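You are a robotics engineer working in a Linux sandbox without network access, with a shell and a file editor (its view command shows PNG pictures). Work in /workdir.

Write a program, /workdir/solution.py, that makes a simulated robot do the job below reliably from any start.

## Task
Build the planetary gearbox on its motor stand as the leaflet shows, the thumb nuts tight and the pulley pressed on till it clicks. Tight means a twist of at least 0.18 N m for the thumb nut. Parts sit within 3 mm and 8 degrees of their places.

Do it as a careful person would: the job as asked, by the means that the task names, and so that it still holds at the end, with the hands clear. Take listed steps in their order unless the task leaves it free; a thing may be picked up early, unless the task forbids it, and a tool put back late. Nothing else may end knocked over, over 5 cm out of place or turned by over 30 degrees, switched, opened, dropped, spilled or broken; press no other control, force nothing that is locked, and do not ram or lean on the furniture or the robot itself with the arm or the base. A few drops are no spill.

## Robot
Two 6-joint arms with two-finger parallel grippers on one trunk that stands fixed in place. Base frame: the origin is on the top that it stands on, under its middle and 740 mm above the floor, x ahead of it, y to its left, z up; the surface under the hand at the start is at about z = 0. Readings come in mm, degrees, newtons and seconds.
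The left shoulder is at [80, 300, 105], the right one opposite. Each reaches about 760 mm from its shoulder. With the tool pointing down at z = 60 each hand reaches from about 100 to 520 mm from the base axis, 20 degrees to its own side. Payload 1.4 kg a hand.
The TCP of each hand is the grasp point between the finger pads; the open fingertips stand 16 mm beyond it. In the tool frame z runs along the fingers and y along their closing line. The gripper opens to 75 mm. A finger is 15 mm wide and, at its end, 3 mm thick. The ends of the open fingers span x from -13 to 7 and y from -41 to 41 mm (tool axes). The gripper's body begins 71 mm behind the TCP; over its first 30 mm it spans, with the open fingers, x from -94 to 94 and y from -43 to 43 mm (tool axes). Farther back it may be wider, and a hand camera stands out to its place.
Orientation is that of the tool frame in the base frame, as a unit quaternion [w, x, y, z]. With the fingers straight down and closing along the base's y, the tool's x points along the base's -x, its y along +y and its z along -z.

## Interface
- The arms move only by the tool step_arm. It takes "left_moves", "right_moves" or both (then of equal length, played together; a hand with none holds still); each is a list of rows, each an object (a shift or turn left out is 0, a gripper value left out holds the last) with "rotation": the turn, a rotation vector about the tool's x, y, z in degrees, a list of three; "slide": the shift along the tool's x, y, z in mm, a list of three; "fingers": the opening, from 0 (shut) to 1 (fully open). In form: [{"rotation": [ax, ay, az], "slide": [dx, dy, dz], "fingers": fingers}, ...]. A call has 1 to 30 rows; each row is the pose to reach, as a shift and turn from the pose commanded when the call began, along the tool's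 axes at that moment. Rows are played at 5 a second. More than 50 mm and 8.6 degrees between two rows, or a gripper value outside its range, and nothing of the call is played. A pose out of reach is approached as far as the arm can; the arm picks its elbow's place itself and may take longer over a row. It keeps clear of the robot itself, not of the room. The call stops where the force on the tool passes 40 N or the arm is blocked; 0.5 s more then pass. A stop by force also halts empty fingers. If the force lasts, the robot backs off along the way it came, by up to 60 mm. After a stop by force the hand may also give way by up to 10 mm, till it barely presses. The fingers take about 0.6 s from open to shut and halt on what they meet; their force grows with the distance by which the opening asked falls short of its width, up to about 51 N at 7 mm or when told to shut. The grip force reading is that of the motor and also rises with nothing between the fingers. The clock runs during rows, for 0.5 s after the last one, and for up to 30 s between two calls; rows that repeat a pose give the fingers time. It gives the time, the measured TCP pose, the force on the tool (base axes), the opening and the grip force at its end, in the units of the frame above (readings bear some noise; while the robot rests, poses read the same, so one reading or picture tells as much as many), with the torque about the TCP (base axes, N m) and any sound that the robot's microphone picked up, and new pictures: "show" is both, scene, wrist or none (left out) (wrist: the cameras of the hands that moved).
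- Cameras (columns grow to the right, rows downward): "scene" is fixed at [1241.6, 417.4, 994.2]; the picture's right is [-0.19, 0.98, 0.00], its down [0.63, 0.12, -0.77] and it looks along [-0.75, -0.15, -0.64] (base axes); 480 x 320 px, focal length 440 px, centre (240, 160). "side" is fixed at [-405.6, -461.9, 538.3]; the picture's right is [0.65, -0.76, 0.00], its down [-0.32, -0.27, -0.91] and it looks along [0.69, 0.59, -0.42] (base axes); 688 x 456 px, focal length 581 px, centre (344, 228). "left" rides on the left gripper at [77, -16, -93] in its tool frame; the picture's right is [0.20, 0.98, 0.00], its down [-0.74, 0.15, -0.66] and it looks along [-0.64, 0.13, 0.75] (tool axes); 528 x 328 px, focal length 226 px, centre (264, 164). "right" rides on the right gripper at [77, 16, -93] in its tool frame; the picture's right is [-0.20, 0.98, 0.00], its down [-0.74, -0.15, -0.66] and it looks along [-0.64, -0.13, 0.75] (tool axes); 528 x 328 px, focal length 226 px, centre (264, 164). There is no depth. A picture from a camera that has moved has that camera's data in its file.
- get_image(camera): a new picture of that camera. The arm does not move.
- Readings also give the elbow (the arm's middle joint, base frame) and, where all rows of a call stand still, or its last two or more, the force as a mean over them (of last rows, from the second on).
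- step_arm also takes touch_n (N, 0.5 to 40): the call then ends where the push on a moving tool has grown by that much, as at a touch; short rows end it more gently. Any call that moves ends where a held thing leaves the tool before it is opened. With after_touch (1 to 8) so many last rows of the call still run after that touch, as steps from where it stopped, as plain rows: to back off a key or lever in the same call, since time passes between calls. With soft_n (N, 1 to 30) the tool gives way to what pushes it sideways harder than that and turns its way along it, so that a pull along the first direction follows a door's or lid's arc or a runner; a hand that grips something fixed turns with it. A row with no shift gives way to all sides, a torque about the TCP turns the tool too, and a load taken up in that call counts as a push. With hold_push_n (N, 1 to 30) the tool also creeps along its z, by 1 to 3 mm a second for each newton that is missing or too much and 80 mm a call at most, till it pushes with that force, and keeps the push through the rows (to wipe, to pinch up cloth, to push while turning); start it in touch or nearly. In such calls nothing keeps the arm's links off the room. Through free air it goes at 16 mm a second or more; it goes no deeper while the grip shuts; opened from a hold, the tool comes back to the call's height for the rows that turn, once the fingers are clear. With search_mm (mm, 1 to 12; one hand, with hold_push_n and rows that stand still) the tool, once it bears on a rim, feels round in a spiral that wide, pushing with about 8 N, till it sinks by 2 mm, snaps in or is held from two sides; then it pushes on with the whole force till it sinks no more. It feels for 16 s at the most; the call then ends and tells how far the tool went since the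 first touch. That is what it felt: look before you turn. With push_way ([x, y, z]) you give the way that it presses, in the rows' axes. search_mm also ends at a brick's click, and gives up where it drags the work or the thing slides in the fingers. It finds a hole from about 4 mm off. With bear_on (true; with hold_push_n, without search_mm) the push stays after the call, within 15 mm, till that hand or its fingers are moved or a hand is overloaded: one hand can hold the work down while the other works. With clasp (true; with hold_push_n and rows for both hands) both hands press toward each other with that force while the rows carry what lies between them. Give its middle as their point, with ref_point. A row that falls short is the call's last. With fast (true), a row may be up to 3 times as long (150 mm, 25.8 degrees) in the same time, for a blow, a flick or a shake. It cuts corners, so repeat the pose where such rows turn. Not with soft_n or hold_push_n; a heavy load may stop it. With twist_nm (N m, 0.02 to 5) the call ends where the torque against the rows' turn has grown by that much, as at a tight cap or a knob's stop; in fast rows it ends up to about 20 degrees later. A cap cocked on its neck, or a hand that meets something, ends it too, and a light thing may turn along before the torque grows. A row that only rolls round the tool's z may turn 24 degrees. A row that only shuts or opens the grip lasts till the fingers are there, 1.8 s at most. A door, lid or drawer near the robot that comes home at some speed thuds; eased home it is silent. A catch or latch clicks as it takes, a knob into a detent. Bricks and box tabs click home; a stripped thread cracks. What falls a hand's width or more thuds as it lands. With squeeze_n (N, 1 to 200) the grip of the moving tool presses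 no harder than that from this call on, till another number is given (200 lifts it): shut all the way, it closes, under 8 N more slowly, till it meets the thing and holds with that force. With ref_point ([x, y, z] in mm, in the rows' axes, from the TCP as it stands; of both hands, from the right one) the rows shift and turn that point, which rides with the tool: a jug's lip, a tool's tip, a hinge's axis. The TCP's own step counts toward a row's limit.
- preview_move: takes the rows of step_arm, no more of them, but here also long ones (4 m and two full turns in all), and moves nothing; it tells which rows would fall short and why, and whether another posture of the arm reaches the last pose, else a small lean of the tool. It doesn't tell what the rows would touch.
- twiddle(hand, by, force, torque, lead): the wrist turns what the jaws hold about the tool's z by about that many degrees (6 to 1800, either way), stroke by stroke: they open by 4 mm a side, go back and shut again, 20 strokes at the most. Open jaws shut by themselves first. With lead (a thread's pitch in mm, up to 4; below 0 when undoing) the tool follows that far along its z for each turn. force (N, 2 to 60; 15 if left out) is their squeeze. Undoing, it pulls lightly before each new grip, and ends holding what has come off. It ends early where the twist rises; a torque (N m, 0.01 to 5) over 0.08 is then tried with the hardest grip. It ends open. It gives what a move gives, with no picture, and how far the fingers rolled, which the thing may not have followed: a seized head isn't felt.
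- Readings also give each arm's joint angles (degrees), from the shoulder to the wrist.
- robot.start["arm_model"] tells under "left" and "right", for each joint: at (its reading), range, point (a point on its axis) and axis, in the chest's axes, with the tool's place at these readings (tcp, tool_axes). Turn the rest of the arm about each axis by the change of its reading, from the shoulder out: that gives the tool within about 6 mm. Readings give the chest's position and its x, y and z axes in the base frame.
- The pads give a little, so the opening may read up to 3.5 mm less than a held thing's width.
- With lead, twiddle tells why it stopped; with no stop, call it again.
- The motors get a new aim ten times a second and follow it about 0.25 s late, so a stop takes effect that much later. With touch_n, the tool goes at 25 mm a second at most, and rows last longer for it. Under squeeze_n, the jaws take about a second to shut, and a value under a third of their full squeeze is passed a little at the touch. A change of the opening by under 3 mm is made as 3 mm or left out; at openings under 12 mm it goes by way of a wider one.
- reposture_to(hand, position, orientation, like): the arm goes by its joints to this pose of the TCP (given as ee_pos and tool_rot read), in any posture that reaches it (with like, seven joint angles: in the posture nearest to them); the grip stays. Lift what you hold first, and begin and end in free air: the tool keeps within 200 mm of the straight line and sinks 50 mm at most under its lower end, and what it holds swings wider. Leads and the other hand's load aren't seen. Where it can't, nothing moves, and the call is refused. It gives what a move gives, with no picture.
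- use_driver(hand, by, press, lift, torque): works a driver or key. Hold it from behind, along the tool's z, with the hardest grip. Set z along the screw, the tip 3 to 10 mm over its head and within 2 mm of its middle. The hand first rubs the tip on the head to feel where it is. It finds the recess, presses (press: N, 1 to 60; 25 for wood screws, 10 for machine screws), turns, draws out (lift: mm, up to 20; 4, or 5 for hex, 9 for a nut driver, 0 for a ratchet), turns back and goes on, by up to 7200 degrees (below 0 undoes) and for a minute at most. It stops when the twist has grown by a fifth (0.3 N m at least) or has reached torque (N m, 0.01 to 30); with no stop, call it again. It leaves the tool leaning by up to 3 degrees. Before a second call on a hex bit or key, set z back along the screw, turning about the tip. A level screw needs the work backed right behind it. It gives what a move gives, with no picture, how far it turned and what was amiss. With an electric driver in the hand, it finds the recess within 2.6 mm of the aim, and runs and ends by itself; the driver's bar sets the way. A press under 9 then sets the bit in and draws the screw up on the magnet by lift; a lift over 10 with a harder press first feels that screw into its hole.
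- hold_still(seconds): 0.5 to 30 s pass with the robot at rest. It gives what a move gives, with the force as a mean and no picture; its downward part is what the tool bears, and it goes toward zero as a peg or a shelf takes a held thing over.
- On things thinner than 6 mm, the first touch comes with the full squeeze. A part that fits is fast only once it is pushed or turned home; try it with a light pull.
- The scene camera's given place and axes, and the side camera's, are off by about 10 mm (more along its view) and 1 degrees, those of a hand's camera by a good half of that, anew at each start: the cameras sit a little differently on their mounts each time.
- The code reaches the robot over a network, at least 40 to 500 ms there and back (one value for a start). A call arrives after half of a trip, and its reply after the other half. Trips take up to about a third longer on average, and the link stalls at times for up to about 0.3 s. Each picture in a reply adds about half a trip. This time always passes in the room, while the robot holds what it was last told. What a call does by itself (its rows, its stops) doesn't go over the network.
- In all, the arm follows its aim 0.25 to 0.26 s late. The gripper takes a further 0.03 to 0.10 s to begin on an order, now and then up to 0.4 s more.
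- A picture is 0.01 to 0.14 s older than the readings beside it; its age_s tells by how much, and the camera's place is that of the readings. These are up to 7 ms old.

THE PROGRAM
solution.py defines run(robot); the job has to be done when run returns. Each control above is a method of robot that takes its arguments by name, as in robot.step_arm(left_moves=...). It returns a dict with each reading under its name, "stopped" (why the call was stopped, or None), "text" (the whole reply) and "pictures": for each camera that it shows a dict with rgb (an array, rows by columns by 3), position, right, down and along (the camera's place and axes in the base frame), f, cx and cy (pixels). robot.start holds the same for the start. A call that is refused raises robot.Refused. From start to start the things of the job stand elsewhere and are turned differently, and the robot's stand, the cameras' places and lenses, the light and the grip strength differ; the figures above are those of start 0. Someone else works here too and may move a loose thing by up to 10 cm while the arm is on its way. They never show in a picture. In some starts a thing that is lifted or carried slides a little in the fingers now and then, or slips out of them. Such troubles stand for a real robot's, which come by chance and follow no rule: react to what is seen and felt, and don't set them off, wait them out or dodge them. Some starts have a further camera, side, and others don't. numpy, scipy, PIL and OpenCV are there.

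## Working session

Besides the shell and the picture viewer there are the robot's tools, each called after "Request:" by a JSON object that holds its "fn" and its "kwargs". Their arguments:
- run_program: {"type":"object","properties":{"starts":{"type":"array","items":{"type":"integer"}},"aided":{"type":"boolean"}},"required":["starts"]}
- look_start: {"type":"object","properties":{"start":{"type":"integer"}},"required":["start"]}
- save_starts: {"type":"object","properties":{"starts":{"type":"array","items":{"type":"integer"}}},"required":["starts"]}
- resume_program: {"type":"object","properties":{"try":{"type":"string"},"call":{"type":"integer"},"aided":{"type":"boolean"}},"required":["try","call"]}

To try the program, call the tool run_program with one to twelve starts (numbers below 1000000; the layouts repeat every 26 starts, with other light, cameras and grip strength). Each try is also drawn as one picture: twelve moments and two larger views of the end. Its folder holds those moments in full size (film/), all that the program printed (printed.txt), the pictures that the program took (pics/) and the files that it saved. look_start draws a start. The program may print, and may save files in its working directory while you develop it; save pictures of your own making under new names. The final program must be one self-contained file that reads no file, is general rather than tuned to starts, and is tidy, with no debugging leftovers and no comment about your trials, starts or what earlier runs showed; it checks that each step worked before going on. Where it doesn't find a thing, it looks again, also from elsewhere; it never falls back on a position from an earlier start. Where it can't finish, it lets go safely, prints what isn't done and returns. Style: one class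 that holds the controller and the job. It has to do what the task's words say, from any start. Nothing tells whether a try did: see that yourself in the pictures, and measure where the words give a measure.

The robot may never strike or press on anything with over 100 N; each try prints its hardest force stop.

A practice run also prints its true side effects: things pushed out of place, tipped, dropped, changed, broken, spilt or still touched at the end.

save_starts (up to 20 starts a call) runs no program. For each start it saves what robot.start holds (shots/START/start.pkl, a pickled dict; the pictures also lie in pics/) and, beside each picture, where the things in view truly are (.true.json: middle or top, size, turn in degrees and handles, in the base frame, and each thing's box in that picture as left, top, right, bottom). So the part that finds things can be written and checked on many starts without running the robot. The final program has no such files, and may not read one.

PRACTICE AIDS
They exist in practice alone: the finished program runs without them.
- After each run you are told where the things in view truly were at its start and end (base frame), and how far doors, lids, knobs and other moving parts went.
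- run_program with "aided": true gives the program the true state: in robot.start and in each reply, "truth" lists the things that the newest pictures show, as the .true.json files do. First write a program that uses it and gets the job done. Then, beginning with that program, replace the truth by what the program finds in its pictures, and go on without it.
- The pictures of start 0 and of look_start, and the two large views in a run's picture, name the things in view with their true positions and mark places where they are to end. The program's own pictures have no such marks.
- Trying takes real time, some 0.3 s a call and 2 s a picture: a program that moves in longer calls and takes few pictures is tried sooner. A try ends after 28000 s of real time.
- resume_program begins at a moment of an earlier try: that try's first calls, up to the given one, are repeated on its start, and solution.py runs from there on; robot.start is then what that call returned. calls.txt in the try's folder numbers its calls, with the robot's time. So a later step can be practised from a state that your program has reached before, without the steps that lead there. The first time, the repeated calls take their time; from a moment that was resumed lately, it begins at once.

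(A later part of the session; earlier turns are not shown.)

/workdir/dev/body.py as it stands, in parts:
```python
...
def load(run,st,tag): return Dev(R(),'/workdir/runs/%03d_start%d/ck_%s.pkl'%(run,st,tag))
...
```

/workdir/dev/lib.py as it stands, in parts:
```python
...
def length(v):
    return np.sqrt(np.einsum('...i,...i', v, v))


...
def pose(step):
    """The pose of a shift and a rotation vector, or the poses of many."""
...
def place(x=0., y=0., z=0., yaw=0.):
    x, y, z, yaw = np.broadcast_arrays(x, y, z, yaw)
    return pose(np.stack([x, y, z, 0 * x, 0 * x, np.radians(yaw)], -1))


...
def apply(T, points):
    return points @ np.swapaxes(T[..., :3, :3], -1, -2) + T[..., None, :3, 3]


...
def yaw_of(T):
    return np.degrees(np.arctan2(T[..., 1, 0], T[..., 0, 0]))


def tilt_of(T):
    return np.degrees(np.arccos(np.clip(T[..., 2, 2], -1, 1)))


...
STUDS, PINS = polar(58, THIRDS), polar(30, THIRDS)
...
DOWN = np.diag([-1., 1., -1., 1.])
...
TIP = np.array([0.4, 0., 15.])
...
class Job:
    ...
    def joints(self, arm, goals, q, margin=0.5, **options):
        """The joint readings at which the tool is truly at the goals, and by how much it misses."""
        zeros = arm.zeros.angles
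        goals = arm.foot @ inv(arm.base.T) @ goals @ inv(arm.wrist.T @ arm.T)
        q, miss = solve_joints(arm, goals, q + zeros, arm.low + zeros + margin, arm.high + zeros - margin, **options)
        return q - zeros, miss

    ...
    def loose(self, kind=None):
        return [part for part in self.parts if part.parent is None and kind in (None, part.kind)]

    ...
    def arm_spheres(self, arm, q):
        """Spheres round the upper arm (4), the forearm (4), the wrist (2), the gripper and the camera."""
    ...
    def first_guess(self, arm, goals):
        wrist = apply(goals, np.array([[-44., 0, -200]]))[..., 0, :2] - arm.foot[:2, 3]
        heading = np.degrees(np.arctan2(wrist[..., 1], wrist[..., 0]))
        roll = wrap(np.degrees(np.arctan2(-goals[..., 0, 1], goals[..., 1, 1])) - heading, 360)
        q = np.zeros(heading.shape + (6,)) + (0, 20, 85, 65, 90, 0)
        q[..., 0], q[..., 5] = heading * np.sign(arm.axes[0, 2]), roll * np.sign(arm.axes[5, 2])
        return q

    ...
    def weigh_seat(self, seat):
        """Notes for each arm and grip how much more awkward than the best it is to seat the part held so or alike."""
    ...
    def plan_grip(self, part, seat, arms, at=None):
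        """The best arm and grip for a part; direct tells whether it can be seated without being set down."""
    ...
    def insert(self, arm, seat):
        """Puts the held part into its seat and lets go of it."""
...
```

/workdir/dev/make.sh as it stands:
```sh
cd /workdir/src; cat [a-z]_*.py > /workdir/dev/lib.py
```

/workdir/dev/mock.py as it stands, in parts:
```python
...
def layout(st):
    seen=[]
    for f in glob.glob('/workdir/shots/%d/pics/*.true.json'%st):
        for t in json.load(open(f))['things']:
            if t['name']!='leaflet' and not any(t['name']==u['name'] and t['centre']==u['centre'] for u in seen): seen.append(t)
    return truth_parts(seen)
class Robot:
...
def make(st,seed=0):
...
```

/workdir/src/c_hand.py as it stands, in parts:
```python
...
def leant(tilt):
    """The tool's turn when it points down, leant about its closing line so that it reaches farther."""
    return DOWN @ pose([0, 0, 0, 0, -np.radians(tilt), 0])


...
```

```bash
cd /workdir; cat src/j_nut.py src/k_run.py src/z_tail.py; cat dev/devjob.py
```

```text
    # -- screwing a nut down

    def plan_strokes(self, seat):
        """The arm and grip that give the longest clockwise stroke round a nut on its stud."""
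        hold, axis, plans = self.holds['nut'][0], self.where(seat.parent) @ seat.T, []
        for arm, tilt in itertools.product(self.arms, np.unique(hold.tilt)):
            grips = place(z=1, yaw=-5. * np.arange(72)) @ hold.T[hold.tilt == tilt][0]
            costs, qs = self.rate(arm, axis @ grips, (0, seat.release), hold.opening, seat.part)
            blocked = np.nonzero(np.tile(np.isinf(costs), 2))[0]
            i = np.diff(blocked).argmax()
            free = np.arange(blocked[i] + 2, blocked[i + 1] - 1) % 72
            if len(free) > 12 and np.isfinite(self.rate(arm, axis @ grips[free[[len(free) // 2]]], (28,), hold.opening)[0]):
                span = 5. * (len(free) - 1)
                plans.append(Record(arm=arm, seat=seat, grip=grips[free[0]], span=span, angle=span / 2, qs=qs[free],
                                    tilt=tilt, opening=hold.opening, drift=np.zeros((2, 3))))
        if not plans:
            raise RuntimeError('no hand has room to turn the nut')
        return max(plans, key=lambda plan: plan.span - 2 * abs(plan.tilt - 10) + 20 * (plan.arm is self.active))

    def round_nut(self, plan, angles):
        """The tool's poses at the nut, so many degrees into the stroke."""
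        seat = plan.seat
        return self.where(seat.parent) @ seat.T @ place(z=seat.release, yaw=-angles) @ plan.grip

    def stroke(self, plan, end):
        """Joint angles for a quick turn round the nut that make up for friction and for what earlier ones missed by."""
        start, plan.angle = plan.angle, end
        count = int(abs(end - start) / 24) + 2
        angles = start + (end - start) * np.clip((np.arange(1, count + 1) - 0.5) / (count - 1), 0, 1)
        drift = np.c_[1 - angles / plan.span, angles / plan.span] @ plan.drift
        path = self.joints(plan.arm, place(*-drift.T) @ self.round_nut(plan, angles),
                           plan.qs[np.round(angles / 5).astype(int)])[0]
        return path + FRICTION * np.tanh(np.gradient(path, axis=0) / 0.15)

    def check_stroke(self, plan):
        """Looks at the nut from between the open fingers and notes how far the hand has drifted off it."""
        arm, nut, share = plan.arm, plan.seat.part, plan.angle / plan.span
        self.look(arm)
        miss = ((self.where(arm) - self.round_nut(plan, plan.angle)) @ inv(plan.grip)[:, 3])[:3]
        self.trace('stroke %d %s' % (plan.angle, miss.round(1)))
        if nut.misses > 3 or length(miss[:2]) > 6:
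            raise RuntimeError('the nut is not seen between the fingers')
        plan.drift += np.outer((1 - share, share), np.clip(0.6 * miss, -3, 3))

    def spin(self, plan, degrees, squeeze):
        """Turns the open hand back, then the nut on by one quick stroke with a light grip."""
        arm, seat = plan.arm, plan.seat
        self.play(arm, self.stroke(plan, 0), plan.opening, fast=True)
        self.check_stroke(plan)
        path = self.stroke(plan, min(degrees, plan.span))
        path = np.vstack([self.aimed(arm), path, path[-1], path[-1]])
        openings = [self.holds['nut'][0].width - 2.5] * (len(path) - 1) + [plan.opening]
        ran = self.play(arm, path, openings, fast=True, squeeze_n=squeeze)
        seat.release = max(seat.release - PITCH * (plan.angle - 5) / 360, 0)
        seat.part.T = seat.T @ place(z=seat.release)
        self.reset(seat.part, spread(0.3, 0.3, 0.7, 0.3, 0.3, 0.01))
        self.loosen(self.stand, 0.7, 0.7, 0, 0, 0, 0.7)
        if not ran:
            raise RuntimeError('the stroke round the nut was stopped: %s' % self.reply['stopped'])
        self.check_stroke(plan)

    def run_down(self, plan):
        """Spins the nut down; the last strokes grip so gently that they slip rather than drag the stand round."""
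        while plan.seat.release > 0.2:
            self.spin(plan, 360 * (plan.seat.release - 0.1) / PITCH, FULL_SQUEEZE)
        for _ in range(1 + (plan.span < 150)):
            self.spin(plan, 150, 9)

    def tighten(self, plan):
        """Grips hard, leans on the nut so that the stand stays put, and turns it in steps; gives the twist felt."""
        arm = plan.arm
        self.play(arm, self.stroke(plan, plan.span / 2 - 27), plan.opening, fast=True)
        self.glide(arm, self.round_nut(plan, plan.angle), speed=12, calm=8)
        self.fingers(arm, 0, squeeze_n=FULL_SQUEEZE)
        axis, start = self.where(plan.seat.parent) @ plan.seat.T, self.where(arm)
        push = 16 * self.pushing(arm, axis[:3, 3])[0]
        path = self.joints(arm, axis @ place(yaw=-6. * np.arange(10)) @ inv(axis) @ start, arm.q)[0] + push
        frictions = np.abs(np.diff(path, axis=0)) / 6 @ (np.radians(FRICTION) * STIFFNESS / 1000)
        self.play(arm, np.array([arm.q + push / 2, path[0]]))
        twists = [0.]
        for q, friction in zip(path[1:], frictions):
            ran = self.play(arm, q[None])
            twists.append(self.reply[arm.side + '_moment'][2] - friction)
            if not ran or np.mean(twists[-2:]) > 1.35 * TIGHT or (len(twists) > 5 and max(twists) < TIGHT / 3):
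                break
        self.trace('twists %s friction %s' % (np.round(twists, 2).tolist(), frictions.round(2)))
        self.play(arm, np.array([(self.aimed(arm) + arm.q) / 2, arm.q, arm.q]), [0, 0, plan.opening])
        plan.angle -= yaw_of(self.where(arm) @ inv(start))
        self.loosen(self.stand, 1, 1, 0, 0, 0, 3)
        self.look(arm)
        return np.convolve(twists, (0.5, 0.5)).max()

    def screw(self, seat):
        """Runs the nut down its stud and tightens it."""
        plan = self.plan_strokes(seat)
        arm = plan.arm
        self.trace('strokes %s tilt %d span %d' % (arm.side, plan.tilt, plan.span))
        goal = self.round_nut(plan, plan.angle)
        self.go(arm, place(z=28 - seat.release) @ goal, plan.qs[len(plan.qs) // 2], plan.opening)
        self.look(arm)
        self.glide(arm, self.round_nut(plan, plan.angle))
        for _ in range(4):
            self.run_down(plan)
            if self.tighten(plan) > 1.1 * TIGHT:
                return self.raise_by(arm, 28)
        raise RuntimeError('the nut does not get tight')

    def square_up(self):
        """Turns the gearbox back by the cover's boss where the work on the nuts has dragged it round."""
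        cover = self.built[14]
        seat = self.make_seat('cover', self.stand, cover.T, 5.)
        for _ in range(3):
            turned = wrap(yaw_of(self.stand.T) - self.heading, 120)
            if abs(turned) < 14:
                return
            self.weigh_seat(seat)
            plan = self.approach(self.plan_grip(cover, seat, self.arms), seat)
            arm, before = plan.arm, self.stand.T
            self.shut_on(plan)
            turns = place(yaw=-np.linspace(0, np.clip(turned, -20, 20), 12))
            start = self.where(arm)
            self.play(arm, self.joints(arm, before @ turns @ inv(before) @ start, arm.q)[0])
            self.stand.T = before @ place(yaw=yaw_of(self.where(arm) @ inv(start)))
            self.loosen(self.stand, 2, 2, 0, 0, 0, 3)
            self.play(arm, np.array([arm.q] * 3), [0, 0, plan.hold.opening])
            self.raise_by(arm, 30)
            self.look(arm)

    # -- the whole job

    @staticmethod
    def make_seat(kind, parent, T, entry):
        """A part's place on another, with what the attempts at filling it have learnt."""
        release = RELEASE.get(kind, 0.)
        return Record(kind=kind, parent=parent, T=T, entry=entry, release=release,
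                      lifts=(release * (kind != 'pulley'), entry + HOVER), detour=8., least=0.3,
                      failed_grips=[], spares=0, part=None, near=None, placed=False, clicked=False)

    def next_seat(self):
        kind, base, at, height, turn, entry = LEAFLET[len(self.built) - 1]
        parent = self.built[base]
        if kind in ('planet', 'carrier'):
            turn += wrap(yaw_of(self.stand.T) - yaw_of(self.where(parent)), self.shapes[kind].period)
        return self.make_seat(kind, parent, place(*at, height, turn), entry)

    def install(self, seat):
        """One attempt at a step of the leaflet, going on from where the last one ended."""
        if not seat.placed:
            self.insert(next((arm for arm in self.arms if arm.load), None) or self.fetch(seat), seat)
        if seat.kind == 'nut' and self.misfit(seat.part, seat)[2] < seat.release + SEATED + 1:
            self.screw(seat)
        elif seat.kind == 'bearing' and self.misfit(seat.part, seat)[2] > 1.2:
            self.push_home(seat)
        elif seat.kind == 'pulley' and not seat.clicked:
            self.push_home(seat)
            if not seat.clicked:
                raise RuntimeError('the pulley has not clicked')
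        miss = self.misfit(seat.part, seat)
        if length(miss[:2]) > 4 or not -4 < miss[2] < SEATED or length(miss[3:5]) > 0.08:
            seat.placed = seat.kind in RELEASE and length(miss[:2]) < 4 and miss[2] < seat.entry - 3
            raise RuntimeError('the %s does not sit in its place' % seat.kind)
        self.assume(seat.parent, seat.part, seat.T, 0.2, 0.2, 0.6, 0.2, 0.2, 90)
        self.built.append(seat.part)

    def trace_fall(self, arm, seat):
        """Looks whether a part that slipped out fell onto its seat; else it will be looked for under the hand."""
        part, arm.load = arm.load, None
        seat.near = self.where(part)[:3, 3]
        over_seat = length(self.misfit(part, seat)[:2]) < 12
        part.T, part.parent, part.slack = seat.T @ place(z=seat.release), seat.parent, IN_SEAT
        self.fingers(arm, min(arm.grip_width + 8, FULL_OPENING))
        self.get_clear(arm)
        for lift in (seat.release, seat.entry) * int(over_seat):
            part.T = seat.T @ place(z=lift)
            self.reset(part, spread(1, 1, 2.5, 2, 2, 4))
            if part in self.look(arm) and part.score > 0.42:
                seat.placed = self.misfit(part, seat)[2] < seat.release + SEATED
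                return
        self.forget(part)
        seat.spares = len(self.loose(part.kind))

    def recover(self, seat, regrip):
        """Gets the hands clear of whatever they met and takes stock; regrip puts a held part down."""
        for arm in self.arms:
            if self.slipped(arm):
                self.trace_fall(arm, seat)
        arm = self.active
        if not arm.load:
            self.fingers(arm, min(arm.width + 12, FULL_OPENING))
        self.get_clear(arm)
        self.look(arm)
        for arm in self.arms:
            if arm.load and regrip:
                self.set_aside(arm, seat)

    def attempt(self, name, action):
        try:
            action()
            return True
        except self.troubles as trouble:
            print('%s: %s.' % (name, trouble))
            return False

    def persist(self, name, action, attempts):
        """Does an action, recovering and trying anew while it fails; tells whether it was done."""
        for count in range(attempts):
            if self.attempt(name, action):
                return True
            self.attempt(name, lambda: self.recover(self.seat, regrip=count % 2 == 1))
        return False

    def next_step(self):
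        """Does the leaflet's next step; tells whether it worked."""
        self.seat = self.next_seat()
        if self.seat.kind == 'sun':
            self.heading = yaw_of(self.stand.T)
        if self.seat.kind == 'bearing':
            self.persist('Squaring the stand', self.square_up, 2)
        return self.persist('Step %d (%s)' % (len(self.built), self.seat.kind), lambda: self.install(self.seat), 8)

    def withdraw(self):
        """Leaves both hands empty and reared up."""
        for arm in self.arms:
            if arm.load:
                self.set_aside(arm, self.seat)
        for arm in self.arms:
            self.travel(arm, np.r_[arm.q[0], REARED])

    def run(self):
        try:
            going = self.attempt('Setting out', self.wake) and self.persist('Finding the parts', self.survey, 3)
            while going and len(self.built) <= len(LEAFLET):
                going = self.next_step()
        except LookupError as loss:
            print('Giving up: %s.' % loss)
        if not self.persist('Drawing back', self.withdraw, 3):
            print('Not done: the hands are not drawn back.')
        missing = [step[0] for step in LEAFLET[max(len(self.built) - 1, 0):]]
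        print('Not done: %s.' % ', '.join(missing) if missing else 'The gearbox is built.')

def run(robot):
    Job(robot).run()
import lib, pickle, time, os, traceback, json
from lib import *
np.set_printoptions(precision=2, suppress=True, linewidth=170)
DEG=np.array([1,1,1,57.3,57.3,57.3])
TRUE={'geared carrier plate':('geared plate',7.5),'gearbox cover':('cover',6.5),'thumb nut':('nut',0),'planet carrier':('carrier',7.5),'planet gear':('planet',0),'gearbox motor stand':('stand',10.5),'ring gear':('ring',6.5),'ball bearing':('bearing',0),'sun gear':('sun',0),'output plate':('output plate',7.5)}
def truth_parts(tr):
    out=[]
    for t in tr:
        n,off=TRUE.get(t['name'],('pulley',0)); T=place(*t['centre'][:2],t['foot_top_z'][0],t['yaw']+(180 if n in('ring','cover','stand') else 15 if n=='planet' else 0))
        out.append((n,T@place(-off),t['tilt']))
    return out
LIMIT=9000
class Spy:
    def __init__(s,robot): s.r=robot; s.start=robot.start; s.Refused=getattr(robot,'Refused',Exception); s.n=0; s.truth=robot.start.get('truth'); s.t=0; s.wait=0; s.tape=os.path.exists('/workdir/dev/TAPE')
    def __getattr__(s,name):
        def f(**k):
            t0=time.time(); r=getattr(s.r,name)(**k); s.n+=1; s.wait+=time.time()-t0
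            open('tape.pkl','ab').write(pickle.dumps((s.n,name,k,r))) if s.tape else 0; s.t=r.get('time_s',s.t); s.truth=r.get('truth') or s.truth
            if r.get('pictures'): s.pic=list(r['pictures'].values())[0]
            odd={a:b for a,b in r.items() if b and 'allow a turn' not in a and not a.startswith(('left_','right_','chest','time_s','text','pictures','truth'))}
            if odd: print('   #%d t=%.0f'%(s.n,s.t),name,odd)
            return r
        return f
class Dev(Job):
    looks=0; verbose=False; keep=True
    def __init__(s,robot,state=None):
        spy=Spy(robot)
        if state is None: Job.__init__(s,spy)
        else:
            s.robot=spy; s.shapes={k:build_shape(v) for k,v in catalogue().items()}
            s.holds={k:holds_of(v) for k,v in s.shapes.items()}
            d=pickle.load(open(state,'rb')); spy.n=d.pop('calls'); s.__dict__.update(d)
            for p in s.parts: p.shape=s.shapes[p.kind]
            s.troubles=(RuntimeError,ValueError,cv2.error,spy.Refused); s.t0=time.time(); s.__dict__.setdefault('seat',getattr(s,'seat_now',None)); s.__dict__.setdefault('heard',''); s.__dict__.setdefault('node_count',1000); s.__dict__.setdefault('active',s.arms[0])
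    def dump(s):
        if getattr(s,'part_now',None) not in s.parts: s.part_now=None
        for p in s.parts: p.shape=None
        try: return pickle.dumps({**{k:v for k,v in s.__dict__.items() if k not in('robot','shapes','holds','troubles')},'calls':s.robot.n})
        finally:
            for p in s.parts: p.shape=s.shapes[p.kind]
    def checkpoint(s,tag):
        open('ck_%s.pkl'%tag,'wb').write(s.dump()); print('== %s call %d t=%.0f real %.0f cpu %.0f'%(tag,s.robot.n,s.robot.t,s.robot.wait,time.process_time()),flush=True)
    def picture(s,arm):
        v=Job.picture(s,arm); v.rgb=s.robot.pic['rgb']; return v
    def accept(s,view,part,fit):
        view.fits[part.slot]=fit; Job.accept(s,view,part,fit)
    def look(s,arm,view=None):
        view=view or s.picture(arm); s.looks+=1
        kinds={p.slot:p.kind for p in s.parts}
        seen=Job.look(s,arm,view); kinds.update({p.slot:p.kind for p in s.parts})
        im=cv2.resize(np.uint8(255*(np.clip(getattr(view,'rgb',view.image),0,255)[:,:,::-1]/255.)**0.75),None,fx=2,fy=2,interpolation=cv2.INTER_CUBIC); txt=[]
        for k,f in view.fits.items():
            if f:
                for x,y in (project(view,apply(f.T,f.points[::2]))+0.5)*2-0.5: cv2.circle(im,(int(x*16),int(y*16)),10,(255,0,255) if f.good else (0,0,255),-1,cv2.LINE_AA,4)
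                txt.append((f,kinds.get(k,'?')))
        im=cv2.rotate(im,cv2.ROTATE_180)
        for f,k in txt:
            x,y=np.array(im.shape[1::-1])-2*project(view,f.T[:3,3]); cv2.putText(im,'%s %.2f %.0f'%(k[:4],f.score,f.surprise),(int(x),int(y)+30),0,0.5,(255,255,255) if f.good else (0,0,255),1)
        cv2.putText(im,'%d %s'%(s.looks,arm.side),(5,25),0,0.9,(0,255,255),2)
        os.makedirs('look',exist_ok=True); cv2.imwrite('look/%03d.jpg'%s.looks,im)
        bad=['%s %.2f c%.2f s%.0f e%.1f x%.1f'%(k,f.score,f.coloured,f.surprise,f.exposed,f.scale) for f,k in txt if not f.good and (s.verbose or f.scale>0.9)]
        if s.verbose: print(' look',s.looks,arm.side[0],arm.q.round(),' '.join('%s%.0f'%(k[:2],100*f.score) for f,k in txt if f.good),'BAD' if bad else '',bad or '')
        elif bad: print('   look',s.looks,'BAD',bad)
        return seen
    def report(s):
        tr=truth_parts(s.robot.truth or []); out=[]
        for p in s.parts:
            W=s.where(p); c=[(length(T[:2,3]-W[:2,3]),T) for n,T,_ in tr if n==p.kind]
            d,T=min(c,key=lambda x:x[0]) if c else (99,None)
            out.append('%s(%d,%d)'%(p.kind[:4],*W[:2,3])+('' if d>60 else '[%.0f %s]'%(d,'%.0f'%wrap(yaw_of(W)-yaw_of(T),p.shape.period) if p.turn_known else '-')))
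        print(len(s.parts),' '.join(sorted(out)))

    def trace(s,tag,v=None):
        print('    #%d'%s.robot.n,tag,'' if v is None else v*DEG)
    def grasp(s,plan):
        print('  grasp',plan.part.kind,plan.arm.side,'at',plan.part.T[:2,3].round(),'cost %.1f'%plan.cost,'tilt %.0f'%tilt_of(plan.T@DOWN),'direct',plan.direct,'q',plan.arm.q.round())
        Job.grasp(s,plan); print('    width %.1f'%plan.arm.grip_width,'inhand',gap(inv(plan.T),plan.part.T)*DEG)
    def true_stack(s):
        tr=truth_parts(s.robot.truth or []); st=[T for n,T,_ in tr if n=='stand']
        if st:
            out=[]
            for n,T,tilt in tr:
                D=inv(st[0])@T
                if n!='stand' and length(D[:2,3])<70: out.append('%s(%.1f %.1f %.1f y%.0f t%.0f)'%(n[:4],*D[:3,3],wrap(yaw_of(D),s.shapes[n].period or 1),tilt))
            print('  TRUE stand',st[0][:2,3],yaw_of(st[0]).round(1),' '.join(out))
    def next_step(s):
        if time.time()-getattr(s,'t0',1e18)>LIMIT: print('TIME'); return False
        ok=Job.next_step(s); s.true_stack(); s.checkpoint('%02d'%(len(s.built)-1) if ok else 'end'); return ok
    def survey(s):
        Job.survey(s); s.report(); s.checkpoint('survey')
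    def attempt(s,name,action):
        def f():
            try: action()
            except (ValueError,cv2.error): traceback.print_exc(file=sys.stdout); raise
        return Job.attempt(s,name,f)
    def install(s,seat):
        s.seat_now=seat
        try: Job.install(s,seat)
        except RuntimeError:
            s.fails=getattr(s,'fails',0)+1; s.true_stack(); s.checkpoint('fail%d'%s.fails)
            if time.time()-getattr(s,'t0',1e18)>LIMIT+600: traceback.print_exc(file=sys.stdout,limit=-1); raise TimeoutError
            raise

    def true_misfit(s,part,seat):
        tr=truth_parts(s.robot.truth or [])
        def near(p):
            W=s.where(p); c=[T for n,T,_ in tr if n==p.kind]
            if not c: return None
            T=min(c,key=lambda T:length(T[:3,3]-W[:3,3]))
            if length(T[:3,3]-W[:3,3])>25: return None
            per=p.shape.period or 0.001; d=yaw_of(W)-yaw_of(T)
            return T@place(yaw=d-wrap(d,per))
        A,B=near(seat.parent),near(part)
        return None if A is None or B is None else (gap(A@seat.T,B)*DEG)[[0,1,2,5]]
    def bring(s,arm,seat):
        s.seat_now=seat; s.part_now=arm.load; Job.bring(s,arm,seat)
    def trace(s,tag,v=None):
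        t=s.true_misfit(s.part_now,s.seat_now) if tag in('line up','seen','free','pushed') else None
        if tag.startswith(('stroke ','twists')): t=[(x['centre'],x['yaw'],x['tilt']) for x in s.robot.truth or [] if 'stand' in x['name'] or ('nut' in x['name'] and length(x['centre']-s.where(s.part_now)[:3,3])<25)]
        print('    #%d'%s.robot.n,tag,'' if v is None else v*DEG,'' if t is None or len(t)==0 else 'true %s'%t,flush=True)
def tape(run):
    f=open('/workdir/runs/%s/tape.pkl'%run,'rb'); out=[]
    while True:
        try: out.append(pickle.load(f))
        except EOFError: return out

def resume(robot,table):
    st=int(os.getcwd().split('start')[-1])
    if st in table:
        j=Dev(robot,'/workdir/runs/%03d_start%d/ck_%s.pkl'%(table[st][0],st,table[st][1]))
        if not hasattr(j,'built'): j.built=[j.stand]+[p for p in j.parts if p.parent is j.stand]
    else:
        j=Dev(robot); j.wake(); j.survey(); j.report(); j.checkpoint('survey')
    return j
```

```bash
cd /workdir; cat dev/mock.py; cat dev/body.py; ls runs | tail -20; ls runs/036_start34 | head -50
```

```text
import sys; sys.path.insert(0,'/workdir/dev')
from devjob import *
import glob
from scipy.spatial import ConvexHull
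def layout(st):
    seen=[]
    for f in glob.glob('/workdir/shots/%d/pics/*.true.json'%st):
        for t in json.load(open(f))['things']:
            if t['name']!='leaflet' and not any(t['name']==u['name'] and t['centre']==u['centre'] for u in seen): seen.append(t)
    return truth_parts(seen)
class Robot:
    class Refused(Exception): pass
    def __init__(s,st):
        s.start=pickle.load(open('/workdir/shots/%d/start.pkl'%st,'rb')); s.r={k:v for k,v in s.start.items() if k not in('pictures','arm_model')}; s.t=0; s.n=0
    def step_arm(s,**k):
        j=s.j; r=dict(s.r); s.n+=1
        for a in j.arms:
            rows=k.get(a.side+'_moves')
            if not rows: continue
            assert len(rows)<=30; s.t+=0.2*len(rows)+0.9
            T0=a.command; prev=T0; q=a.q
            for row in rows:
                T=T0@pose(np.r_[row['slide'],np.radians(row['rotation'])]); g=gap(prev,T); prev=T; m=3 if k.get('fast') else 1
                assert length(g[:3])<=50*m and np.degrees(length(g[3:]))<=8.6*m
                q=solve_joints(a,T,q,a.low-12,a.high+5,rounds=2)[0]
            if s.stuck: T=a.read; q=a.q
            x,y,z,w=Rotation.from_matrix(T[:3,:3]).as_quat(); r[a.side+'_ee_pos']=T[:3,3]; r[a.side+'_tool_rot']=[w,x,y,z]
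            r[a.side+'_joint angles']=np.r_[q[:2],0,q[2:]]; r[a.side+'_moment']=[0,0,0.6]
            if 'fingers' in rows[-1]: r[a.side+'_width']=max(rows[-1]['fingers']*75,s.grip if rows[-1]['fingers']==0 else 0)
        r['stopped']=None; r['heard']='snap' if s.stuck else None; s.r=r; return r
    grip=0; stuck=False
class Mock(Job):
    def look(s,arm,view=None): return list(s.parts)
    def trace(s,tag,v=None):
        if tag.startswith('strokes'): s.log.append(tag[8:])
    def grasp(s,plan):
        s.robot.grip=plan.hold.width-1; s.log.append('%s:%s%d%s%s'%(plan.part.kind[:4],plan.arm.side[0],plan.hold.tilt[np.argmin(length(gap(plan.T,plan.hold.T)))],'' if plan.direct else '*','(%.0f)'%plan.cost if plan.cost>12 else '')); Job.grasp(s,plan)
    def press(s,arm,goal):
        s.glide(arm,goal); s.robot.stuck=True
        try: return Job.press(s,arm,goal)
        finally: s.robot.stuck=False; arm.command=arm.read
    def tighten(s,plan):
        p=s.pushing; s.pushing=lambda a,f:(np.zeros(6),1)
        try: return Job.tighten(s,plan)
        finally: del s.pushing
    def look_elsewhere(s,*a,**k): return False
    def sink(s,arm,seat):
        Job.sink(s,arm,seat); s.glide(arm,s.over(arm,seat,seat.release),free=False)
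    def push_home(s,seat):
        Job.push_home(s,seat)
def make(st,seed=0):
    rb=Robot(st); j=Mock(rb); rb.j=j; j.log=[]; L=layout(st); rng=np.random.default_rng(seed+st)
    for n,T,_ in L:
        p=j.add_part(n,T,None,(.1,.1,.05,.05,.05,.1))
        if n=='stand': j.stand=p
    pts=np.array([T[:2,3] for _,T,_ in L]+[a.foot[:2,3] for a in j.arms]); H=ConvexHull(pts).equations
    d=(GRID[...,:2]@H[:,:2].T+H[:,2]).max(-1); j.off_mat=d-110; j.mat=j.off_mat<0; j.sharpness[:]=1
    for kind,shape in j.shapes.items():
        while len(j.loose(kind))<shape.count:
            c=GRID[d<10]; c=c[rng.integers(len(c))]
            if all(length(c-p.T[:3,3])>p.shape.radius+shape.radius+35 for p in j.parts) and length(c)>100 and 110<min(length(c-a.foot[:3,3]) for a in j.arms)<620: j.add_part(kind,place(*c),None,(.1,.1,.05,.05,.05,.1))
    for a in j.arms: j.play(a,j.steps_between(a,a.q,np.r_[a.q[0],DRAWN_IN],20,5),14)
    j.built=[j.stand]; return j
if __name__=='__main__':
    for st in map(int,sys.argv[1:]):
        t0=time.time(); j=make(st)
        try:
            while len(j.built)<=19 and j.next_step(): pass
            j.withdraw()
        except Exception as e: traceback.print_exc(file=sys.stdout,limit=-2) if not isinstance(e,RuntimeError) else print('FAILED',e)
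        print('== layout',st,'built',len(j.built)-1,'sim %.0f calls %d cpu %.0f'%(j.robot.t,j.robot.n,time.time()-t0),' '.join(j.log),flush=True)
import sys; sys.path.insert(0,'/workdir/dev')
from devjob import *
import re
class R: 
    start={}; Refused=Exception
def load(run,st,tag): return Dev(R(),'/workdir/runs/%03d_start%d/ck_%s.pkl'%(run,st,tag))
def data(st,run=33):
    j=load(run,st,'probe'); arm=j.arms[st%2]; P=pickle.load(open('/workdir/runs/%03d_start%d/probe.pkl'%(run,st),'rb'))
    free,pairs=[],[]
    for op,path,text,oq in P:
        m=re.search(r'fall short: row ([\d, ]+) \(row (\d+): ([^;]*);',text)
        n=int(m.group(2))-1 if m else len(path)
        free+=[(op,*q) for q in path[4:n]]
        if m and 'body' in m.group(3) and 'joint' not in m.group(3) and n>5: pairs.append((op,*path[n-1],*path[n]))
    return j,arm,np.array(free),np.array(pairs)
if __name__=='__main__':
  for st in 0,1:
    j,arm,free,pairs=data(st); print(len(free),len(pairs))
    def dist(q,op):
        c,r=j.arm_spheres(arm,q); f=finger_spheres(round(op))[::3]; c=np.concatenate([c,apply(j.tool(arm,q),f[:,:3])],1); r=np.r_[r,f[:,3]]
        fx=j.fixed_spheres(arm); d=length(c[:,5:,None]-fx[:,:3])-r[5:,None]-fx[:,3]
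        d2=length(c[:,10:,None]-c[:,None,:4])-r[10:,None]-32
        return np.c_[d[:,:,:3].min((1,2)),d[:,:,3:3+len(MAST)].min((1,2)),d[:,:,3+len(MAST):].min((1,2)),d2.min((1,2))]
    for op in 14,47,75:
        p=pairs[pairs[:,0]==op]; D=dist((p[:,1:7]+p[:,7:])/2,op)
        for k,name in enumerate(('own','mast','other','upper')):
            i=D.argmin(1)==k
            if i.any(): print(op,name,i.sum(),np.percentile(D[i,k],[0,5,25,50,75,95,100]).round())
032_start3
032_start6
032_start8
033_start0
033_start1
033_start2
033_start5
034_start8
035_start8
036_start2605
036_start2610
036_start27
036_start29
036_start30
036_start33
036_start34
036_start39
036_start40
036_start45
036_start47
calls.txt
ck_01.pkl
ck_02.pkl
ck_03.pkl
ck_04.pkl
ck_05.pkl
ck_06.pkl
ck_07.pkl
ck_08.pkl
ck_09.pkl
ck_10.pkl
ck_end.pkl
ck_fail1.pkl
ck_fail10.pkl
ck_fail2.pkl
ck_fail3.pkl
ck_fail4.pkl
ck_fail5.pkl
ck_fail6.pkl
ck_fail7.pkl
ck_fail8.pkl
ck_fail9.pkl
ck_survey.pkl
film
film.png
look
pics
printed.txt
solution.py
```

```bash
cd /workdir; grep -v "head pan" runs/036_start34/printed.txt | grep -n "Step\|==\|grasp" | cut -c1-220 | tail -50
cat > /tmp/t8.py <<'E'
import sys; sys.path.insert(0,'/workdir/dev')
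from body import *
j=load(36,34,'fail3'); seat=j.seat; seat.spares=0
j.weigh_seat(seat)
for p in j.loose('planet'):
    print(p.T[:2,3], [length(p.T[:2,3]-a.foot[:2,3]).round() for a in j.arms])
    for least in (0.3,-1.2,-2.7,-4):
        seat.least=least
        pl=j.plan_grip(p,seat,j.arms); print('  ',least,pl.cost,pl.arm.side,tilt_of(pl.T@DOWN).round(),pl.q.round())
E
OMP_NUM_THREADS=1 python3 /tmp/t8.py
```

```text
2:== survey call 43 t=90 real 67 cpu 15
3:  grasp carrier right at [534. -20.] cost 10.4 tilt 30 direct True q [ 32.  50.  54.  52. 100.  22.]
13:== 01 call 69 t=159 real 131 cpu 25
14:  grasp sun left at [ 18. 159.] cost 1.3 tilt 0 direct True q [119. -21. 141.  56.  90. -48.]
28:== 02 call 102 t=240 real 227 cpu 32
30:== fail1 call 105 t=248 real 233 cpu 35
31:Step 3 (planet): the planet is not where it was seen.
32:  grasp planet right at [-178.  -28.] cost 0.9 tilt 0 direct True q [130.  27.  90.  65.  87. -28.]
43:== 03 call 136 t=319 real 321 cpu 46
44:  grasp planet right at [ 226. -139.] cost 0.5 tilt 0 direct True q [ 32.   3. 123.  57.  88.  53.]
54:== 04 call 159 t=372 real 394 cpu 53
55:  grasp planet right at [97. 69.] cost 1.3 tilt 0 direct True q [ 82.  34.  80.  68.  87. -17.]
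67:== 05 call 186 t=432 real 473 cpu 60
68:  grasp ring right at [ 383. -138.] cost 2.6 tilt 10 direct True q [18. 19. 99. 57. 93. 30.]
85:== 06 call 217 t=509 real 609 cpu 68
86:  grasp geared plate left at [368. 170.] cost 0.9 tilt 0 direct True q [18. 22. 96. 59. 90. 44.]
96:== 07 call 242 t=567 real 669 cpu 75
97:  grasp carrier left at [653.  -8.] cost 15.0 tilt 45 direct False q [29. 65. 30. 36. 92.  1.]
100:  grasp carrier left at [324. 188.] cost 0.6 tilt 0 direct True q [ 22.  12. 109.  55.  90.   4.]
112:== 08 call 287 t=669 real 785 cpu 86
113:  grasp planet right at [-276. -123.] cost 1.9 tilt 10 direct True q [149.  20.  98.  53.  90.  11.]
123:== 09 call 312 t=728 real 970 cpu 93
125:== fail2 call 313 t=732 real 973 cpu 96
126:Step 10 (planet): no clear way was found for the left arm.
127:  grasp planet right at [-104.  -43.] cost 12.5 tilt 45 direct False q [135.  -5. 133.  35. 129.  63.]
130:  grasp planet left at [141. 102.] cost 0.7 tilt 0 direct True q [ 56.  -7. 132.  52.  89.  68.]
142:== 10 call 362 t=850 real 1351 cpu 105
144:== fail3 call 362 t=850 real 1351 cpu 106
145:Step 11 (planet): the planet is out of reach.
148:== fail4 call 365 t=854 real 1356 cpu 107
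149:Step 11 (planet): the planet is out of reach.
151:== fail5 call 368 t=858 real 1361 cpu 108
152:Step 11 (planet): the planet is out of reach.
155:== fail6 call 371 t=862 real 1365 cpu 109
156:Step 11 (planet): the planet is out of reach.
159:== fail7 call 374 t=866 real 1369 cpu 111
160:Step 11 (planet): the planet is out of reach.
163:== fail8 call 377 t=869 real 1373 cpu 112
164:Step 11 (planet): the planet is out of reach.
167:== fail9 call 380 t=873 real 1378 cpu 113
168:Step 11 (planet): the planet is out of reach.
171:== fail10 call 383 t=877 real 1382 cpu 114
172:Step 11 (planet): the planet is out of reach.
174:== end call 386 t=881 real 1386 cpu 114
[ -38.25 -299.4 ] [np.float64(607.0), np.float64(98.0)]
   0.3 inf left 36.0 [93. 73. 21. 80. 71. 30.]
   -1.2 inf left 36.0 [93. 73. 21. 80. 71. 30.]
   -2.7 33.22681621137293 right 36.0 [152.   3. 135.  78.  80.   8.]
   -4 33.22681621137293 right 36.0 [152.   3. 135.  78.  80.   8.]
```

```bash
cd /workdir; sh dev/make.sh; (OMP_NUM_THREADS=1 python3 dev/mock.py 0 1 2 3 4 5 6 7 8 9 10 11 12 > /tmp/mockA.txt 2>&1 &); (OMP_NUM_THREADS=1 python3 dev/mock.py 13 14 15 16 17 18 19 20 21 22 23 24 25 > /tmp/mockB.txt 2>&1 &); sleep 570; cat /tmp/mockA.txt /tmp/mockB.txt | cut -c1-420
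```

```text
== layout 0 built 19 sim 1315 calls 457 cpu 67 carr:l0 sun:r0* sun:l10 plan:l0 plan:l0 plan:l0 ring:l10 gear:l0 carr:l0 plan:l0 plan:l20 plan:r0* plan:l0 ring:l10 outp:l0 cove:l0 nut:l0 left tilt 0 span 245 nut:l0 left tilt 10 span 225 nut:l-15 left tilt 10 span 220 bear:l10 pull:l10
== layout 1 built 19 sim 1310 calls 457 cpu 62 carr:l0 sun:l10 plan:l0 plan:l0 plan:l0 ring:l10 gear:l-15 carr:l0 plan:l20 plan:r0* plan:l0 plan:r0* plan:l0 ring:l10 outp:l0 cove:l0 nut:l0 left tilt 10 span 215 nut:l0 left tilt 10 span 220 nut:l0 left tilt 10 span 220 bear:l0 pull:l-15
== layout 2 built 19 sim 1373 calls 493 cpu 55 carr:l0 sun:r30 plan:l0 plan:l0 plan:l10 ring:l10 gear:l0 carr:l10 plan:l10 plan:l20 plan:r0* plan:l0 ring:l10 outp:l10 cove:r30 nut:l0 left tilt 10 span 220 nut:r20 left tilt 10 span 135 nut:r0* nut:l10 left tilt 10 span 135 bear:l10 pull:l10
== layout 3 built 19 sim 1267 calls 442 cpu 74 carr:r10 sun:r10 plan:r0 plan:r0 plan:r0 ring:r10 gear:r30 carr:r30 plan:r0 plan:r0 plan:l-15* plan:r0 ring:r10 outp:r0 cove:r0 nut:r0 right tilt 10 span 220 nut:r0 right tilt 0 span 240 nut:r10 right tilt 0 span 225 bear:r20 pull:r0
== layout 4 built 19 sim 1427 calls 499 cpu 60 carr:l0 sun:r30 plan:l0 plan:l0 plan:r0* plan:l0 ring:l10 gear:l0 carr:l10 plan:r-15* plan:l0 plan:r0* plan:l0 plan:r10* plan:l0 ring:l10 outp:l0 cove:l20 nut:l0 left tilt 10 span 220 nut:l0 left tilt 10 span 220 nut:l0 left tilt 0 span 240 bear:l10 pull:r-15* pull:l0
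== layout 5 built 19 sim 1348 calls 471 cpu 57 carr:l0 sun:r30 plan:l0 plan:l0 plan:l0 ring:l10 gear:l0 carr:l0 plan:l0 plan:r0* plan:l0 plan:r20 ring:l10 outp:l0 cove:l30 nut:l10 left tilt 10 span 170 nut:l-15 left tilt 10 span 220 nut:r20 left tilt 10 span 220 bear:r30 pull:r-15* pull:l10
== layout 6 built 19 sim 1338 calls 468 cpu 64 carr:l30 sun:l10 plan:l0 plan:l0 plan:l0 ring:l10 gear:l0 carr:l45*(18) carr:l0 plan:l0 plan:l0 plan:l-15*(19) plan:l0 ring:l20 outp:l0 cove:l10 nut:l0 left tilt 10 span 220 nut:l0 left tilt 10 span 220 nut:l30 left tilt 10 span 220 bear:r10* bear:l10 pull:l0
== layout 7 built 19 sim 1529 calls 550 cpu 56 carr:l0 sun:r10* sun:l10 plan:l10 plan:l0 plan:l20 ring:l10 gear:l0 carr:l10 plan:r0* plan:l10 plan:r0* plan:l10 plan:r0* plan:l10 ring:l10 outp:l10 cove:r30* cove:l10 nut:l10 left tilt 10 span 130 nut:l-15 left tilt 20 span 115 nut:r0* nut:l10 left tilt 10 span 210 bear:l-15 pull:l-15
== layout 13 built 19 sim 1305 calls 457 cpu 62 carr:l20 sun:l10 plan:l0 plan:l0 plan:l0 ring:l10 gear:l0 carr:l45*(15) carr:l0 plan:l0 plan:l0 plan:r20 ring:l10 outp:l30 cove:l-15 nut:l0 left tilt 10 span 220 nut:l10 left tilt 10 span 205 nut:l0 left tilt 10 span 220 bear:r-15* bear:l10 pull:l0
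== layout 14 built 19 sim 1374 calls 489 cpu 55 carr:l0 sun:l45*(15) sun:l10 plan:l0 plan:l0 plan:l0 ring:l10 gear:l0 carr:l10 plan:l0 plan:r0* plan:l0 plan:r30*(13) plan:l0 ring:l10 outp:l0 cove:l0 nut:l0 left tilt 10 span 220 nut:l0 left tilt 0 span 235 nut:r0* nut:l10 left tilt 10 span 165 bear:l10 pull:l20
== layout 15 built 19 sim 1357 calls 476 cpu 61 carr:l0 sun:r0* sun:l10 plan:l0 plan:l0 plan:l0 ring:l10 gear:l0 carr:l10 plan:l0 plan:r0* plan:l0 plan:r0* plan:l0 ring:l10 outp:l-15 cove:l20 nut:l0 left tilt 10 span 220 nut:l0 left tilt 10 span 220 nut:l10 left tilt 10 span 190 bear:l-15 pull:l10
== layout 16 built 19 sim 1463 calls 524 cpu 64 carr:l0 sun:r0* sun:l10 plan:l0 plan:l10 plan:l20 ring:l20 gear:l0 carr:l10 plan:r-15* plan:l10 plan:l30 plan:r0* plan:l10 ring:l10 outp:l10 cove:r20* cove:l10 nut:l10 left tilt 10 span 195 nut:l10 left tilt 10 span 185 nut:r0* nut:l20 left tilt 20 span 110 bear:l10 pull:l10
== layout 17 built 19 sim 1286 calls 459 cpu 57 carr:l0 sun:l10 plan:l0 plan:l0 plan:l0 ring:l10 gear:l0 carr:l0 plan:l0 plan:l0 plan:r0* plan:l0 ring:l10 outp:l0 cove:l10 nut:l10 left tilt 10 span 115 nut:l0 left tilt 10 span 225 nut:l0 left tilt 0 span 240 bear:l10 pull:l10
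== layout 18 built 19 sim 1439 calls 512 cpu 56 carr:l10 sun:r20 plan:l10 plan:l0 plan:r0* plan:l0 ring:l10 gear:l0 carr:l10 plan:r0* plan:l10 plan:r20 plan:r30* plan:l10 ring:l10 outp:l10 cove:l30 nut:l10 left tilt 10 span 200 nut:r30 left tilt 20 span 120 nut:r0* nut:l10 left tilt 10 span 205 bear:l10 pull:l10
== layout 19 built 19 sim 1334 calls 480 cpu 51 carr:l10 sun:l20 plan:l10 plan:l0 plan:l10 ring:l10 gear:l0 carr:l20 plan:l10 plan:l10 plan:r0* plan:l10 ring:l10 outp:l10 cove:l10 nut:l10 left tilt 10 span 200 nut:l10 left tilt 10 span 190 nut:l20 left tilt 20 span 115 bear:r0* bear:l10 pull:l10
== layout 20 built 19 sim 1321 calls 463 cpu 59 carr:l0 sun:r20 plan:l0 plan:l0 plan:l0 ring:l10 gear:l0 carr:l0 plan:l10 plan:r0* plan:l0 plan:r20 ring:l10 outp:l0 cove:r30 nut:l10 left tilt 10 span 140 nut:l0 left tilt 10 span 220 nut:r-15 left tilt 10 span 215 bear:l10 pull:l10
== layout 21 built 19 sim 1310 calls 463 cpu 62 carr:l0 sun:r20 plan:l0 plan:l0 plan:l10 ring:l10 gear:l0 carr:l10 plan:l10 plan:l0 plan:l20 ring:l10 outp:l10 cove:r30 nut:l-15 left tilt 20 span 120 nut:l10 left tilt 10 span 215 nut:r-15 left tilt 10 span 185 bear:r30 pull:l10
```

```bash
sleep 240; tail -n 5 /tmp/mockA.txt | cut -c1-520; echo; tail -n 14 /tmp/mockB.txt | grep -v "layout 1[3-9]\|layout 2[01]" | cut -c1-520; pgrep -f mock.py
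```

```text
== layout 8 built 19 sim 1372 calls 472 cpu 101 carr:r30 sun:l0(12) plan:l0 plan:r0 plan:r0 ring:r10 gear:l0 carr:l45*(17) carr:l0 plan:r0 plan:r-15 plan:r-36* plan:l0 ring:l10 outp:l20 cove:r0 nut:l0 left tilt 10 span 220 nut:r0 right tilt 10 span 220 nut:l10 left tilt 10 span 210 bear:r10 pull:l-15
== layout 9 built 19 sim 1424 calls 502 cpu 61 carr:l0 sun:r0* sun:l10 plan:l0 plan:l0 plan:l0 ring:l10 gear:l0 carr:l10 plan:l0 plan:r0* plan:l0 plan:r0* plan:l0 ring:l10 outp:l0 cove:l0 nut:l10 left tilt 10 span 205 nut:l0 left tilt 10 span 220 nut:r0* nut:l0 left tilt 10 span 220 bear:l30 pull:r0* pull:l0
== layout 10 built 19 sim 1322 calls 466 cpu 55 carr:l0 sun:r20 plan:l0 plan:l0 plan:l0 ring:l10 gear:l0 carr:l10 plan:l10 plan:l10 plan:r0* plan:l0 ring:l10 outp:l10 cove:r30 nut:l-15 left tilt 20 span 135 nut:l10 left tilt 10 span 220 nut:r20 left tilt 10 span 210 bear:l20 pull:l10
== layout 11 built 19 sim 1282 calls 456 cpu 54 carr:l0 sun:r10 plan:l0 plan:l0 plan:l10 ring:l10 gear:l0 carr:l0 plan:r-15 plan:r20 plan:r20 ring:l10 outp:r20 cove:r20 nut:l10 left tilt 10 span 140 nut:l0 left tilt 10 span 220 nut:r10 left tilt 10 span 190 bear:l10 pull:l10
== layout 12 built 19 sim 1265 calls 443 cpu 49 carr:l0 sun:l20 plan:l0 plan:l0 plan:l0 ring:l10 gear:l0 carr:l20 plan:l10 plan:l20 plan:r10* plan:l0 ring:l10 outp:l0 cove:l0 nut:l0 left tilt 10 span 220 nut:l0 left tilt 10 span 220 nut:l-15 left tilt 10 span 220 bear:l10 pull:l0

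== layout 22 built 19 sim 1465 calls 513 cpu 64 carr:l0 sun:l20 plan:l0 plan:l0 plan:r0* plan:l0 ring:l10 gear:l0 carr:l0 plan:r0* plan:l0 plan:r0* plan:l0 plan:r10* plan:l0 ring:l10 outp:l0 cove:l10 nut:l0 left tilt 10 span 220 nut:r0* nut:l0 left tilt 10 span 220 nut:r0* nut:l0 left tilt 10 span 225 bear:l10 pull:l20
Step 8 (carrier): the carrier is out of reach.
Step 8 (carrier): the carrier is out of reach.
Step 8 (carrier): the carrier is out of reach.
Step 8 (carrier): the carrier is out of reach.
Step 8 (carrier): the carrier is out of reach.
Step 8 (carrier): the carrier is out of reach.
Step 8 (carrier): the carrier is out of reach.
Step 8 (carrier): the carrier is out of reach.
== layout 23 built 7 sim 427 calls 157 cpu 52 carr:l38*(17) carr:l0 sun:l0 plan:l10 plan:l0 plan:l0 ring:r20 gear:l30
== layout 24 built 19 sim 1345 calls 488 cpu 47 carr:l0 sun:l10 plan:l10 plan:l10 plan:l10 ring:l20 gear:l0 carr:l10 plan:r0* plan:l10 plan:r20 plan:l30 ring:l20 outp:l10 cove:r30 nut:l20 left tilt 30 span 115 nut:l10 left tilt 10 span 170 nut:r20 left tilt 10 span 160 bear:l38(13) pull:r30
== layout 25 built 19 sim 1288 calls 455 cpu 57 carr:l0 sun:l10 plan:l0 plan:l0 plan:r20 ring:l10 gear:l0 carr:l0 plan:r20 plan:r20 plan:r20 ring:l10 outp:l10 cove:l30 nut:l10 left tilt 10 span 205 nut:l-15 left tilt 20 span 130 nut:r30 left tilt 10 span 220 bear:l10 pull:l10
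```

```bash
cd /workdir; cat > /tmp/t23.py <<'E'
import sys; sys.path.insert(0,'/workdir/dev')
from mock import *
j=make(23)
for a in j.arms: print(a.side,a.foot[:2,3],a.pivots.round(),a.low,a.high)
for p in j.loose('carrier'):
    print(p.T[:2,3], yaw_of(p.T),[length(p.T[:2,3]-a.foot[:2,3]).round() for a in j.arms], [[length(apply(p.T,np.c_[PINS,[0]*3])[:,:2]-a.foot[:2,3]).round() for a in j.arms]])
a=j.arms[0]
# farthest reach of the fingertip at height h for leans about y and about x
for name in 'y','x':
  for tilt in (30,38,45,50,55,60,65):
    for h in (5,14):
        best=None
        rs=np.arange(560,800,2.)
        R=leant(tilt) if name=='y' else DOWN@pose([0,0,0,0,-np.radians(tilt),0])@place(yaw=90)
        G=place(a.foot[0,3]+rs,a.foot[1,3],h)@R@place(*-TIP)
        q,m=j.joints(a,G,j.first_guess(a,G),margin=2.5,rounds=60)
        ok=np.nonzero(m<0.5)[0]
        if len(ok):
            i=ok[-1]; j.off_mat[:]=-500; sv=j.parts; j.parts=[]
            c,r=j.arm_spheres(a,q[i][None]); print(name,tilt,h,rs[i],q[i].round(),'low %.0f'%(c[0,:,2]-r).min()); j.parts=sv
far=[]
for st in range(26):
    L=layout(st); rb=Robot(st); f=[np.array(rb.start['arm_model'][s]['point'])[0,:2]+np.array(rb.start['chest position'])[:2] for s in('left','right')]
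    d=sorted([(round(min(length(T[:2,3]-x) for x in f)),n) for n,T,_ in L])[::-1][:3]; print(st,len(L),d)
E
OMP_NUM_THREADS=1 python3 /tmp/t23.py
```

```text
left [ 60.  300.1] [[ 60. 300.  64.]
 [ 80. 300. 105.]
 [192. 299. 344.]
 [444. 297. 359.]
 [483. 296. 284.]
 [443. 296. 249.]] [-148.  -88.   10.  -88.    2. -118.] [173. 118. 175.  88. 178. 118.]
right [  60.  -299.9] [[  60. -300.   64.]
 [  80. -300.  105.]
 [ 102. -300.  368.]
 [ 354. -297.  364.]
 [ 393. -297.  290.]
 [ 353. -297.  255.]] [-148.  -88.   10.  -88.    2. -118.] [173. 118. 175.  88. 178. 118.]
[669.57  62.36] -79.0 [np.float64(654.0), np.float64(709.0)] [[array([671., 669., 624.]), array([700., 739., 690.])]]
[756.78 -53.46] 96.00000000000001 [np.float64(781.0), np.float64(739.0)] [[array([765., 768., 811.]), array([747., 710., 761.])]]
y 30 5 606.0 [-0. 74. 14. 62. 90. -0.] low 39
y 30 14 602.0 [-0. 70. 19. 61. 90. -0.] low 48
y 38 5 642.0 [-0. 74. 17. 51. 90. -0.] low 22
y 38 14 640.0 [-0. 75. 14. 54. 90. -0.] low 30
y 45 5 672.0 [-0. 74. 21. 40. 90. -0.] low 6
y 45 14 670.0 [-0. 73. 21. 41. 90. -0.] low 15
y 50 5 694.0 [-0. 79. 14. 37. 90. -0.] low -6
y 50 14 692.0 [-0. 77. 16. 37. 90. -0.] low 3
y 55 5 712.0 [-0. 77. 22. 26. 90. -0.] low -17
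y 55 14 712.0 [-0. 80. 14. 31. 90. -0.] low -8
y 60 5 730.0 [-0. 79. 21. 20. 90. -0.] low -29
y 60 14 730.0 [-0. 82. 14. 25. 90. -0.] low -20
y 65 5 746.0 [-0. 82. 19. 14. 90. -0.] low -40
y 65 14 746.0 [-0. 84. 14. 18. 90. -0.] low -31
x 30 5 648.0 [  5.  76.  14.  60.  92. -86.] low 53
x 30 14 646.0 [  5.  75.  14.  61.  92. -86.] low 62
x 38 5 682.0 [  4.  79.  14.  50.  93. -87.] low 42
x 38 14 680.0 [  4.  78.  14.  51.  93. -86.] low 51
x 45 5 708.0 [  4.  78.  20.  37.  93. -87.] low 32
x 45 14 706.0 [  4.  76.  21.  37.  93. -87.] low 41
x 50 5 726.0 [  4.  82.  16.  33.  93. -87.] low 24
x 50 14 724.0 [  4.  79.  20.  31.  93. -87.] low 33
x 55 5 742.0 [  4.  85.  14.  26.  93. -88.] low 16
x 55 14 740.0 [  4.  81.  20.  25.  94. -88.] low 25
x 60 5 754.0 [  4.  84.  21.  16.  94. -88.] low 7
x 60 14 754.0 [  4.  84.  18.  18.  94. -88.] low 16
x 65 5 766.0 [  4.  89.  14.  12.  94. -88.] low -1
x 65 14 766.0 [  4.  88.  14.  13.  94. -88.] low 8
0 16 [(466, 'bearing'), (425, 'carrier'), (416, 'cover')]
1 16 [(517, 'planet'), (511, 'geared plate'), (425, 'planet')]
2 16 [(548, 'sun'), (435, 'geared plate'), (411, 'planet')]
3 16 [(575, 'geared plate'), (573, 'carrier'), (486, 'carrier')]
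4 16 [(504, 'carrier'), (489, 'cover'), (467, 'planet')]
5 16 [(546, 'cover'), (453, 'bearing'), (407, 'ring')]
6 16 [(673, 'carrier'), (554, 'ring'), (549, 'carrier')]
7 16 [(550, 'cover'), (435, 'output plate'), (422, 'sun')]
8 16 [(661, 'carrier'), (557, 'carrier'), (502, 'output plate')]
9 16 [(480, 'carrier'), (464, 'bearing'), (438, 'planet')]
10 16 [(471, 'cover'), (440, 'carrier'), (381, 'geared plate')]
11 16 [(517, 'planet'), (426, 'cover'), (381, 'carrier')]
12 16 [(551, 'carrier'), (528, 'sun'), (509, 'planet')]
13 16 [(627, 'carrier'), (551, 'output plate'), (511, 'carrier')]
14 16 [(641, 'sun'), (584, 'planet'), (477, 'carrier')]
15 16 [(510, 'output plate'), (506, 'carrier'), (503, 'cover')]
16 16 [(517, 'planet'), (509, 'cover'), (457, 'planet')]
17 16 [(424, 'carrier'), (420, 'cover'), (415, 'output plate')]
18 16 [(561, 'planet'), (517, 'cover'), (511, 'planet')]
19 16 [(541, 'carrier'), (495, 'cover'), (446, 'carrier')]
20 16 [(516, 'cover'), (440, 'carrier'), (406, 'ring')]
21 16 [(578, 'cover'), (546, 'bearing'), (495, 'planet')]
22 16 [(485, 'geared plate'), (475, 'planet'), (458, 'planet')]
23 16 [(739, 'carrier'), (654, 'carrier'), (587, 'geared plate')]
24 16 [(612, 'bearing'), (560, 'planet'), (492, 'cover')]
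25 16 [(564, 'cover'), (469, 'carrier'), (453, 'planet')]
```

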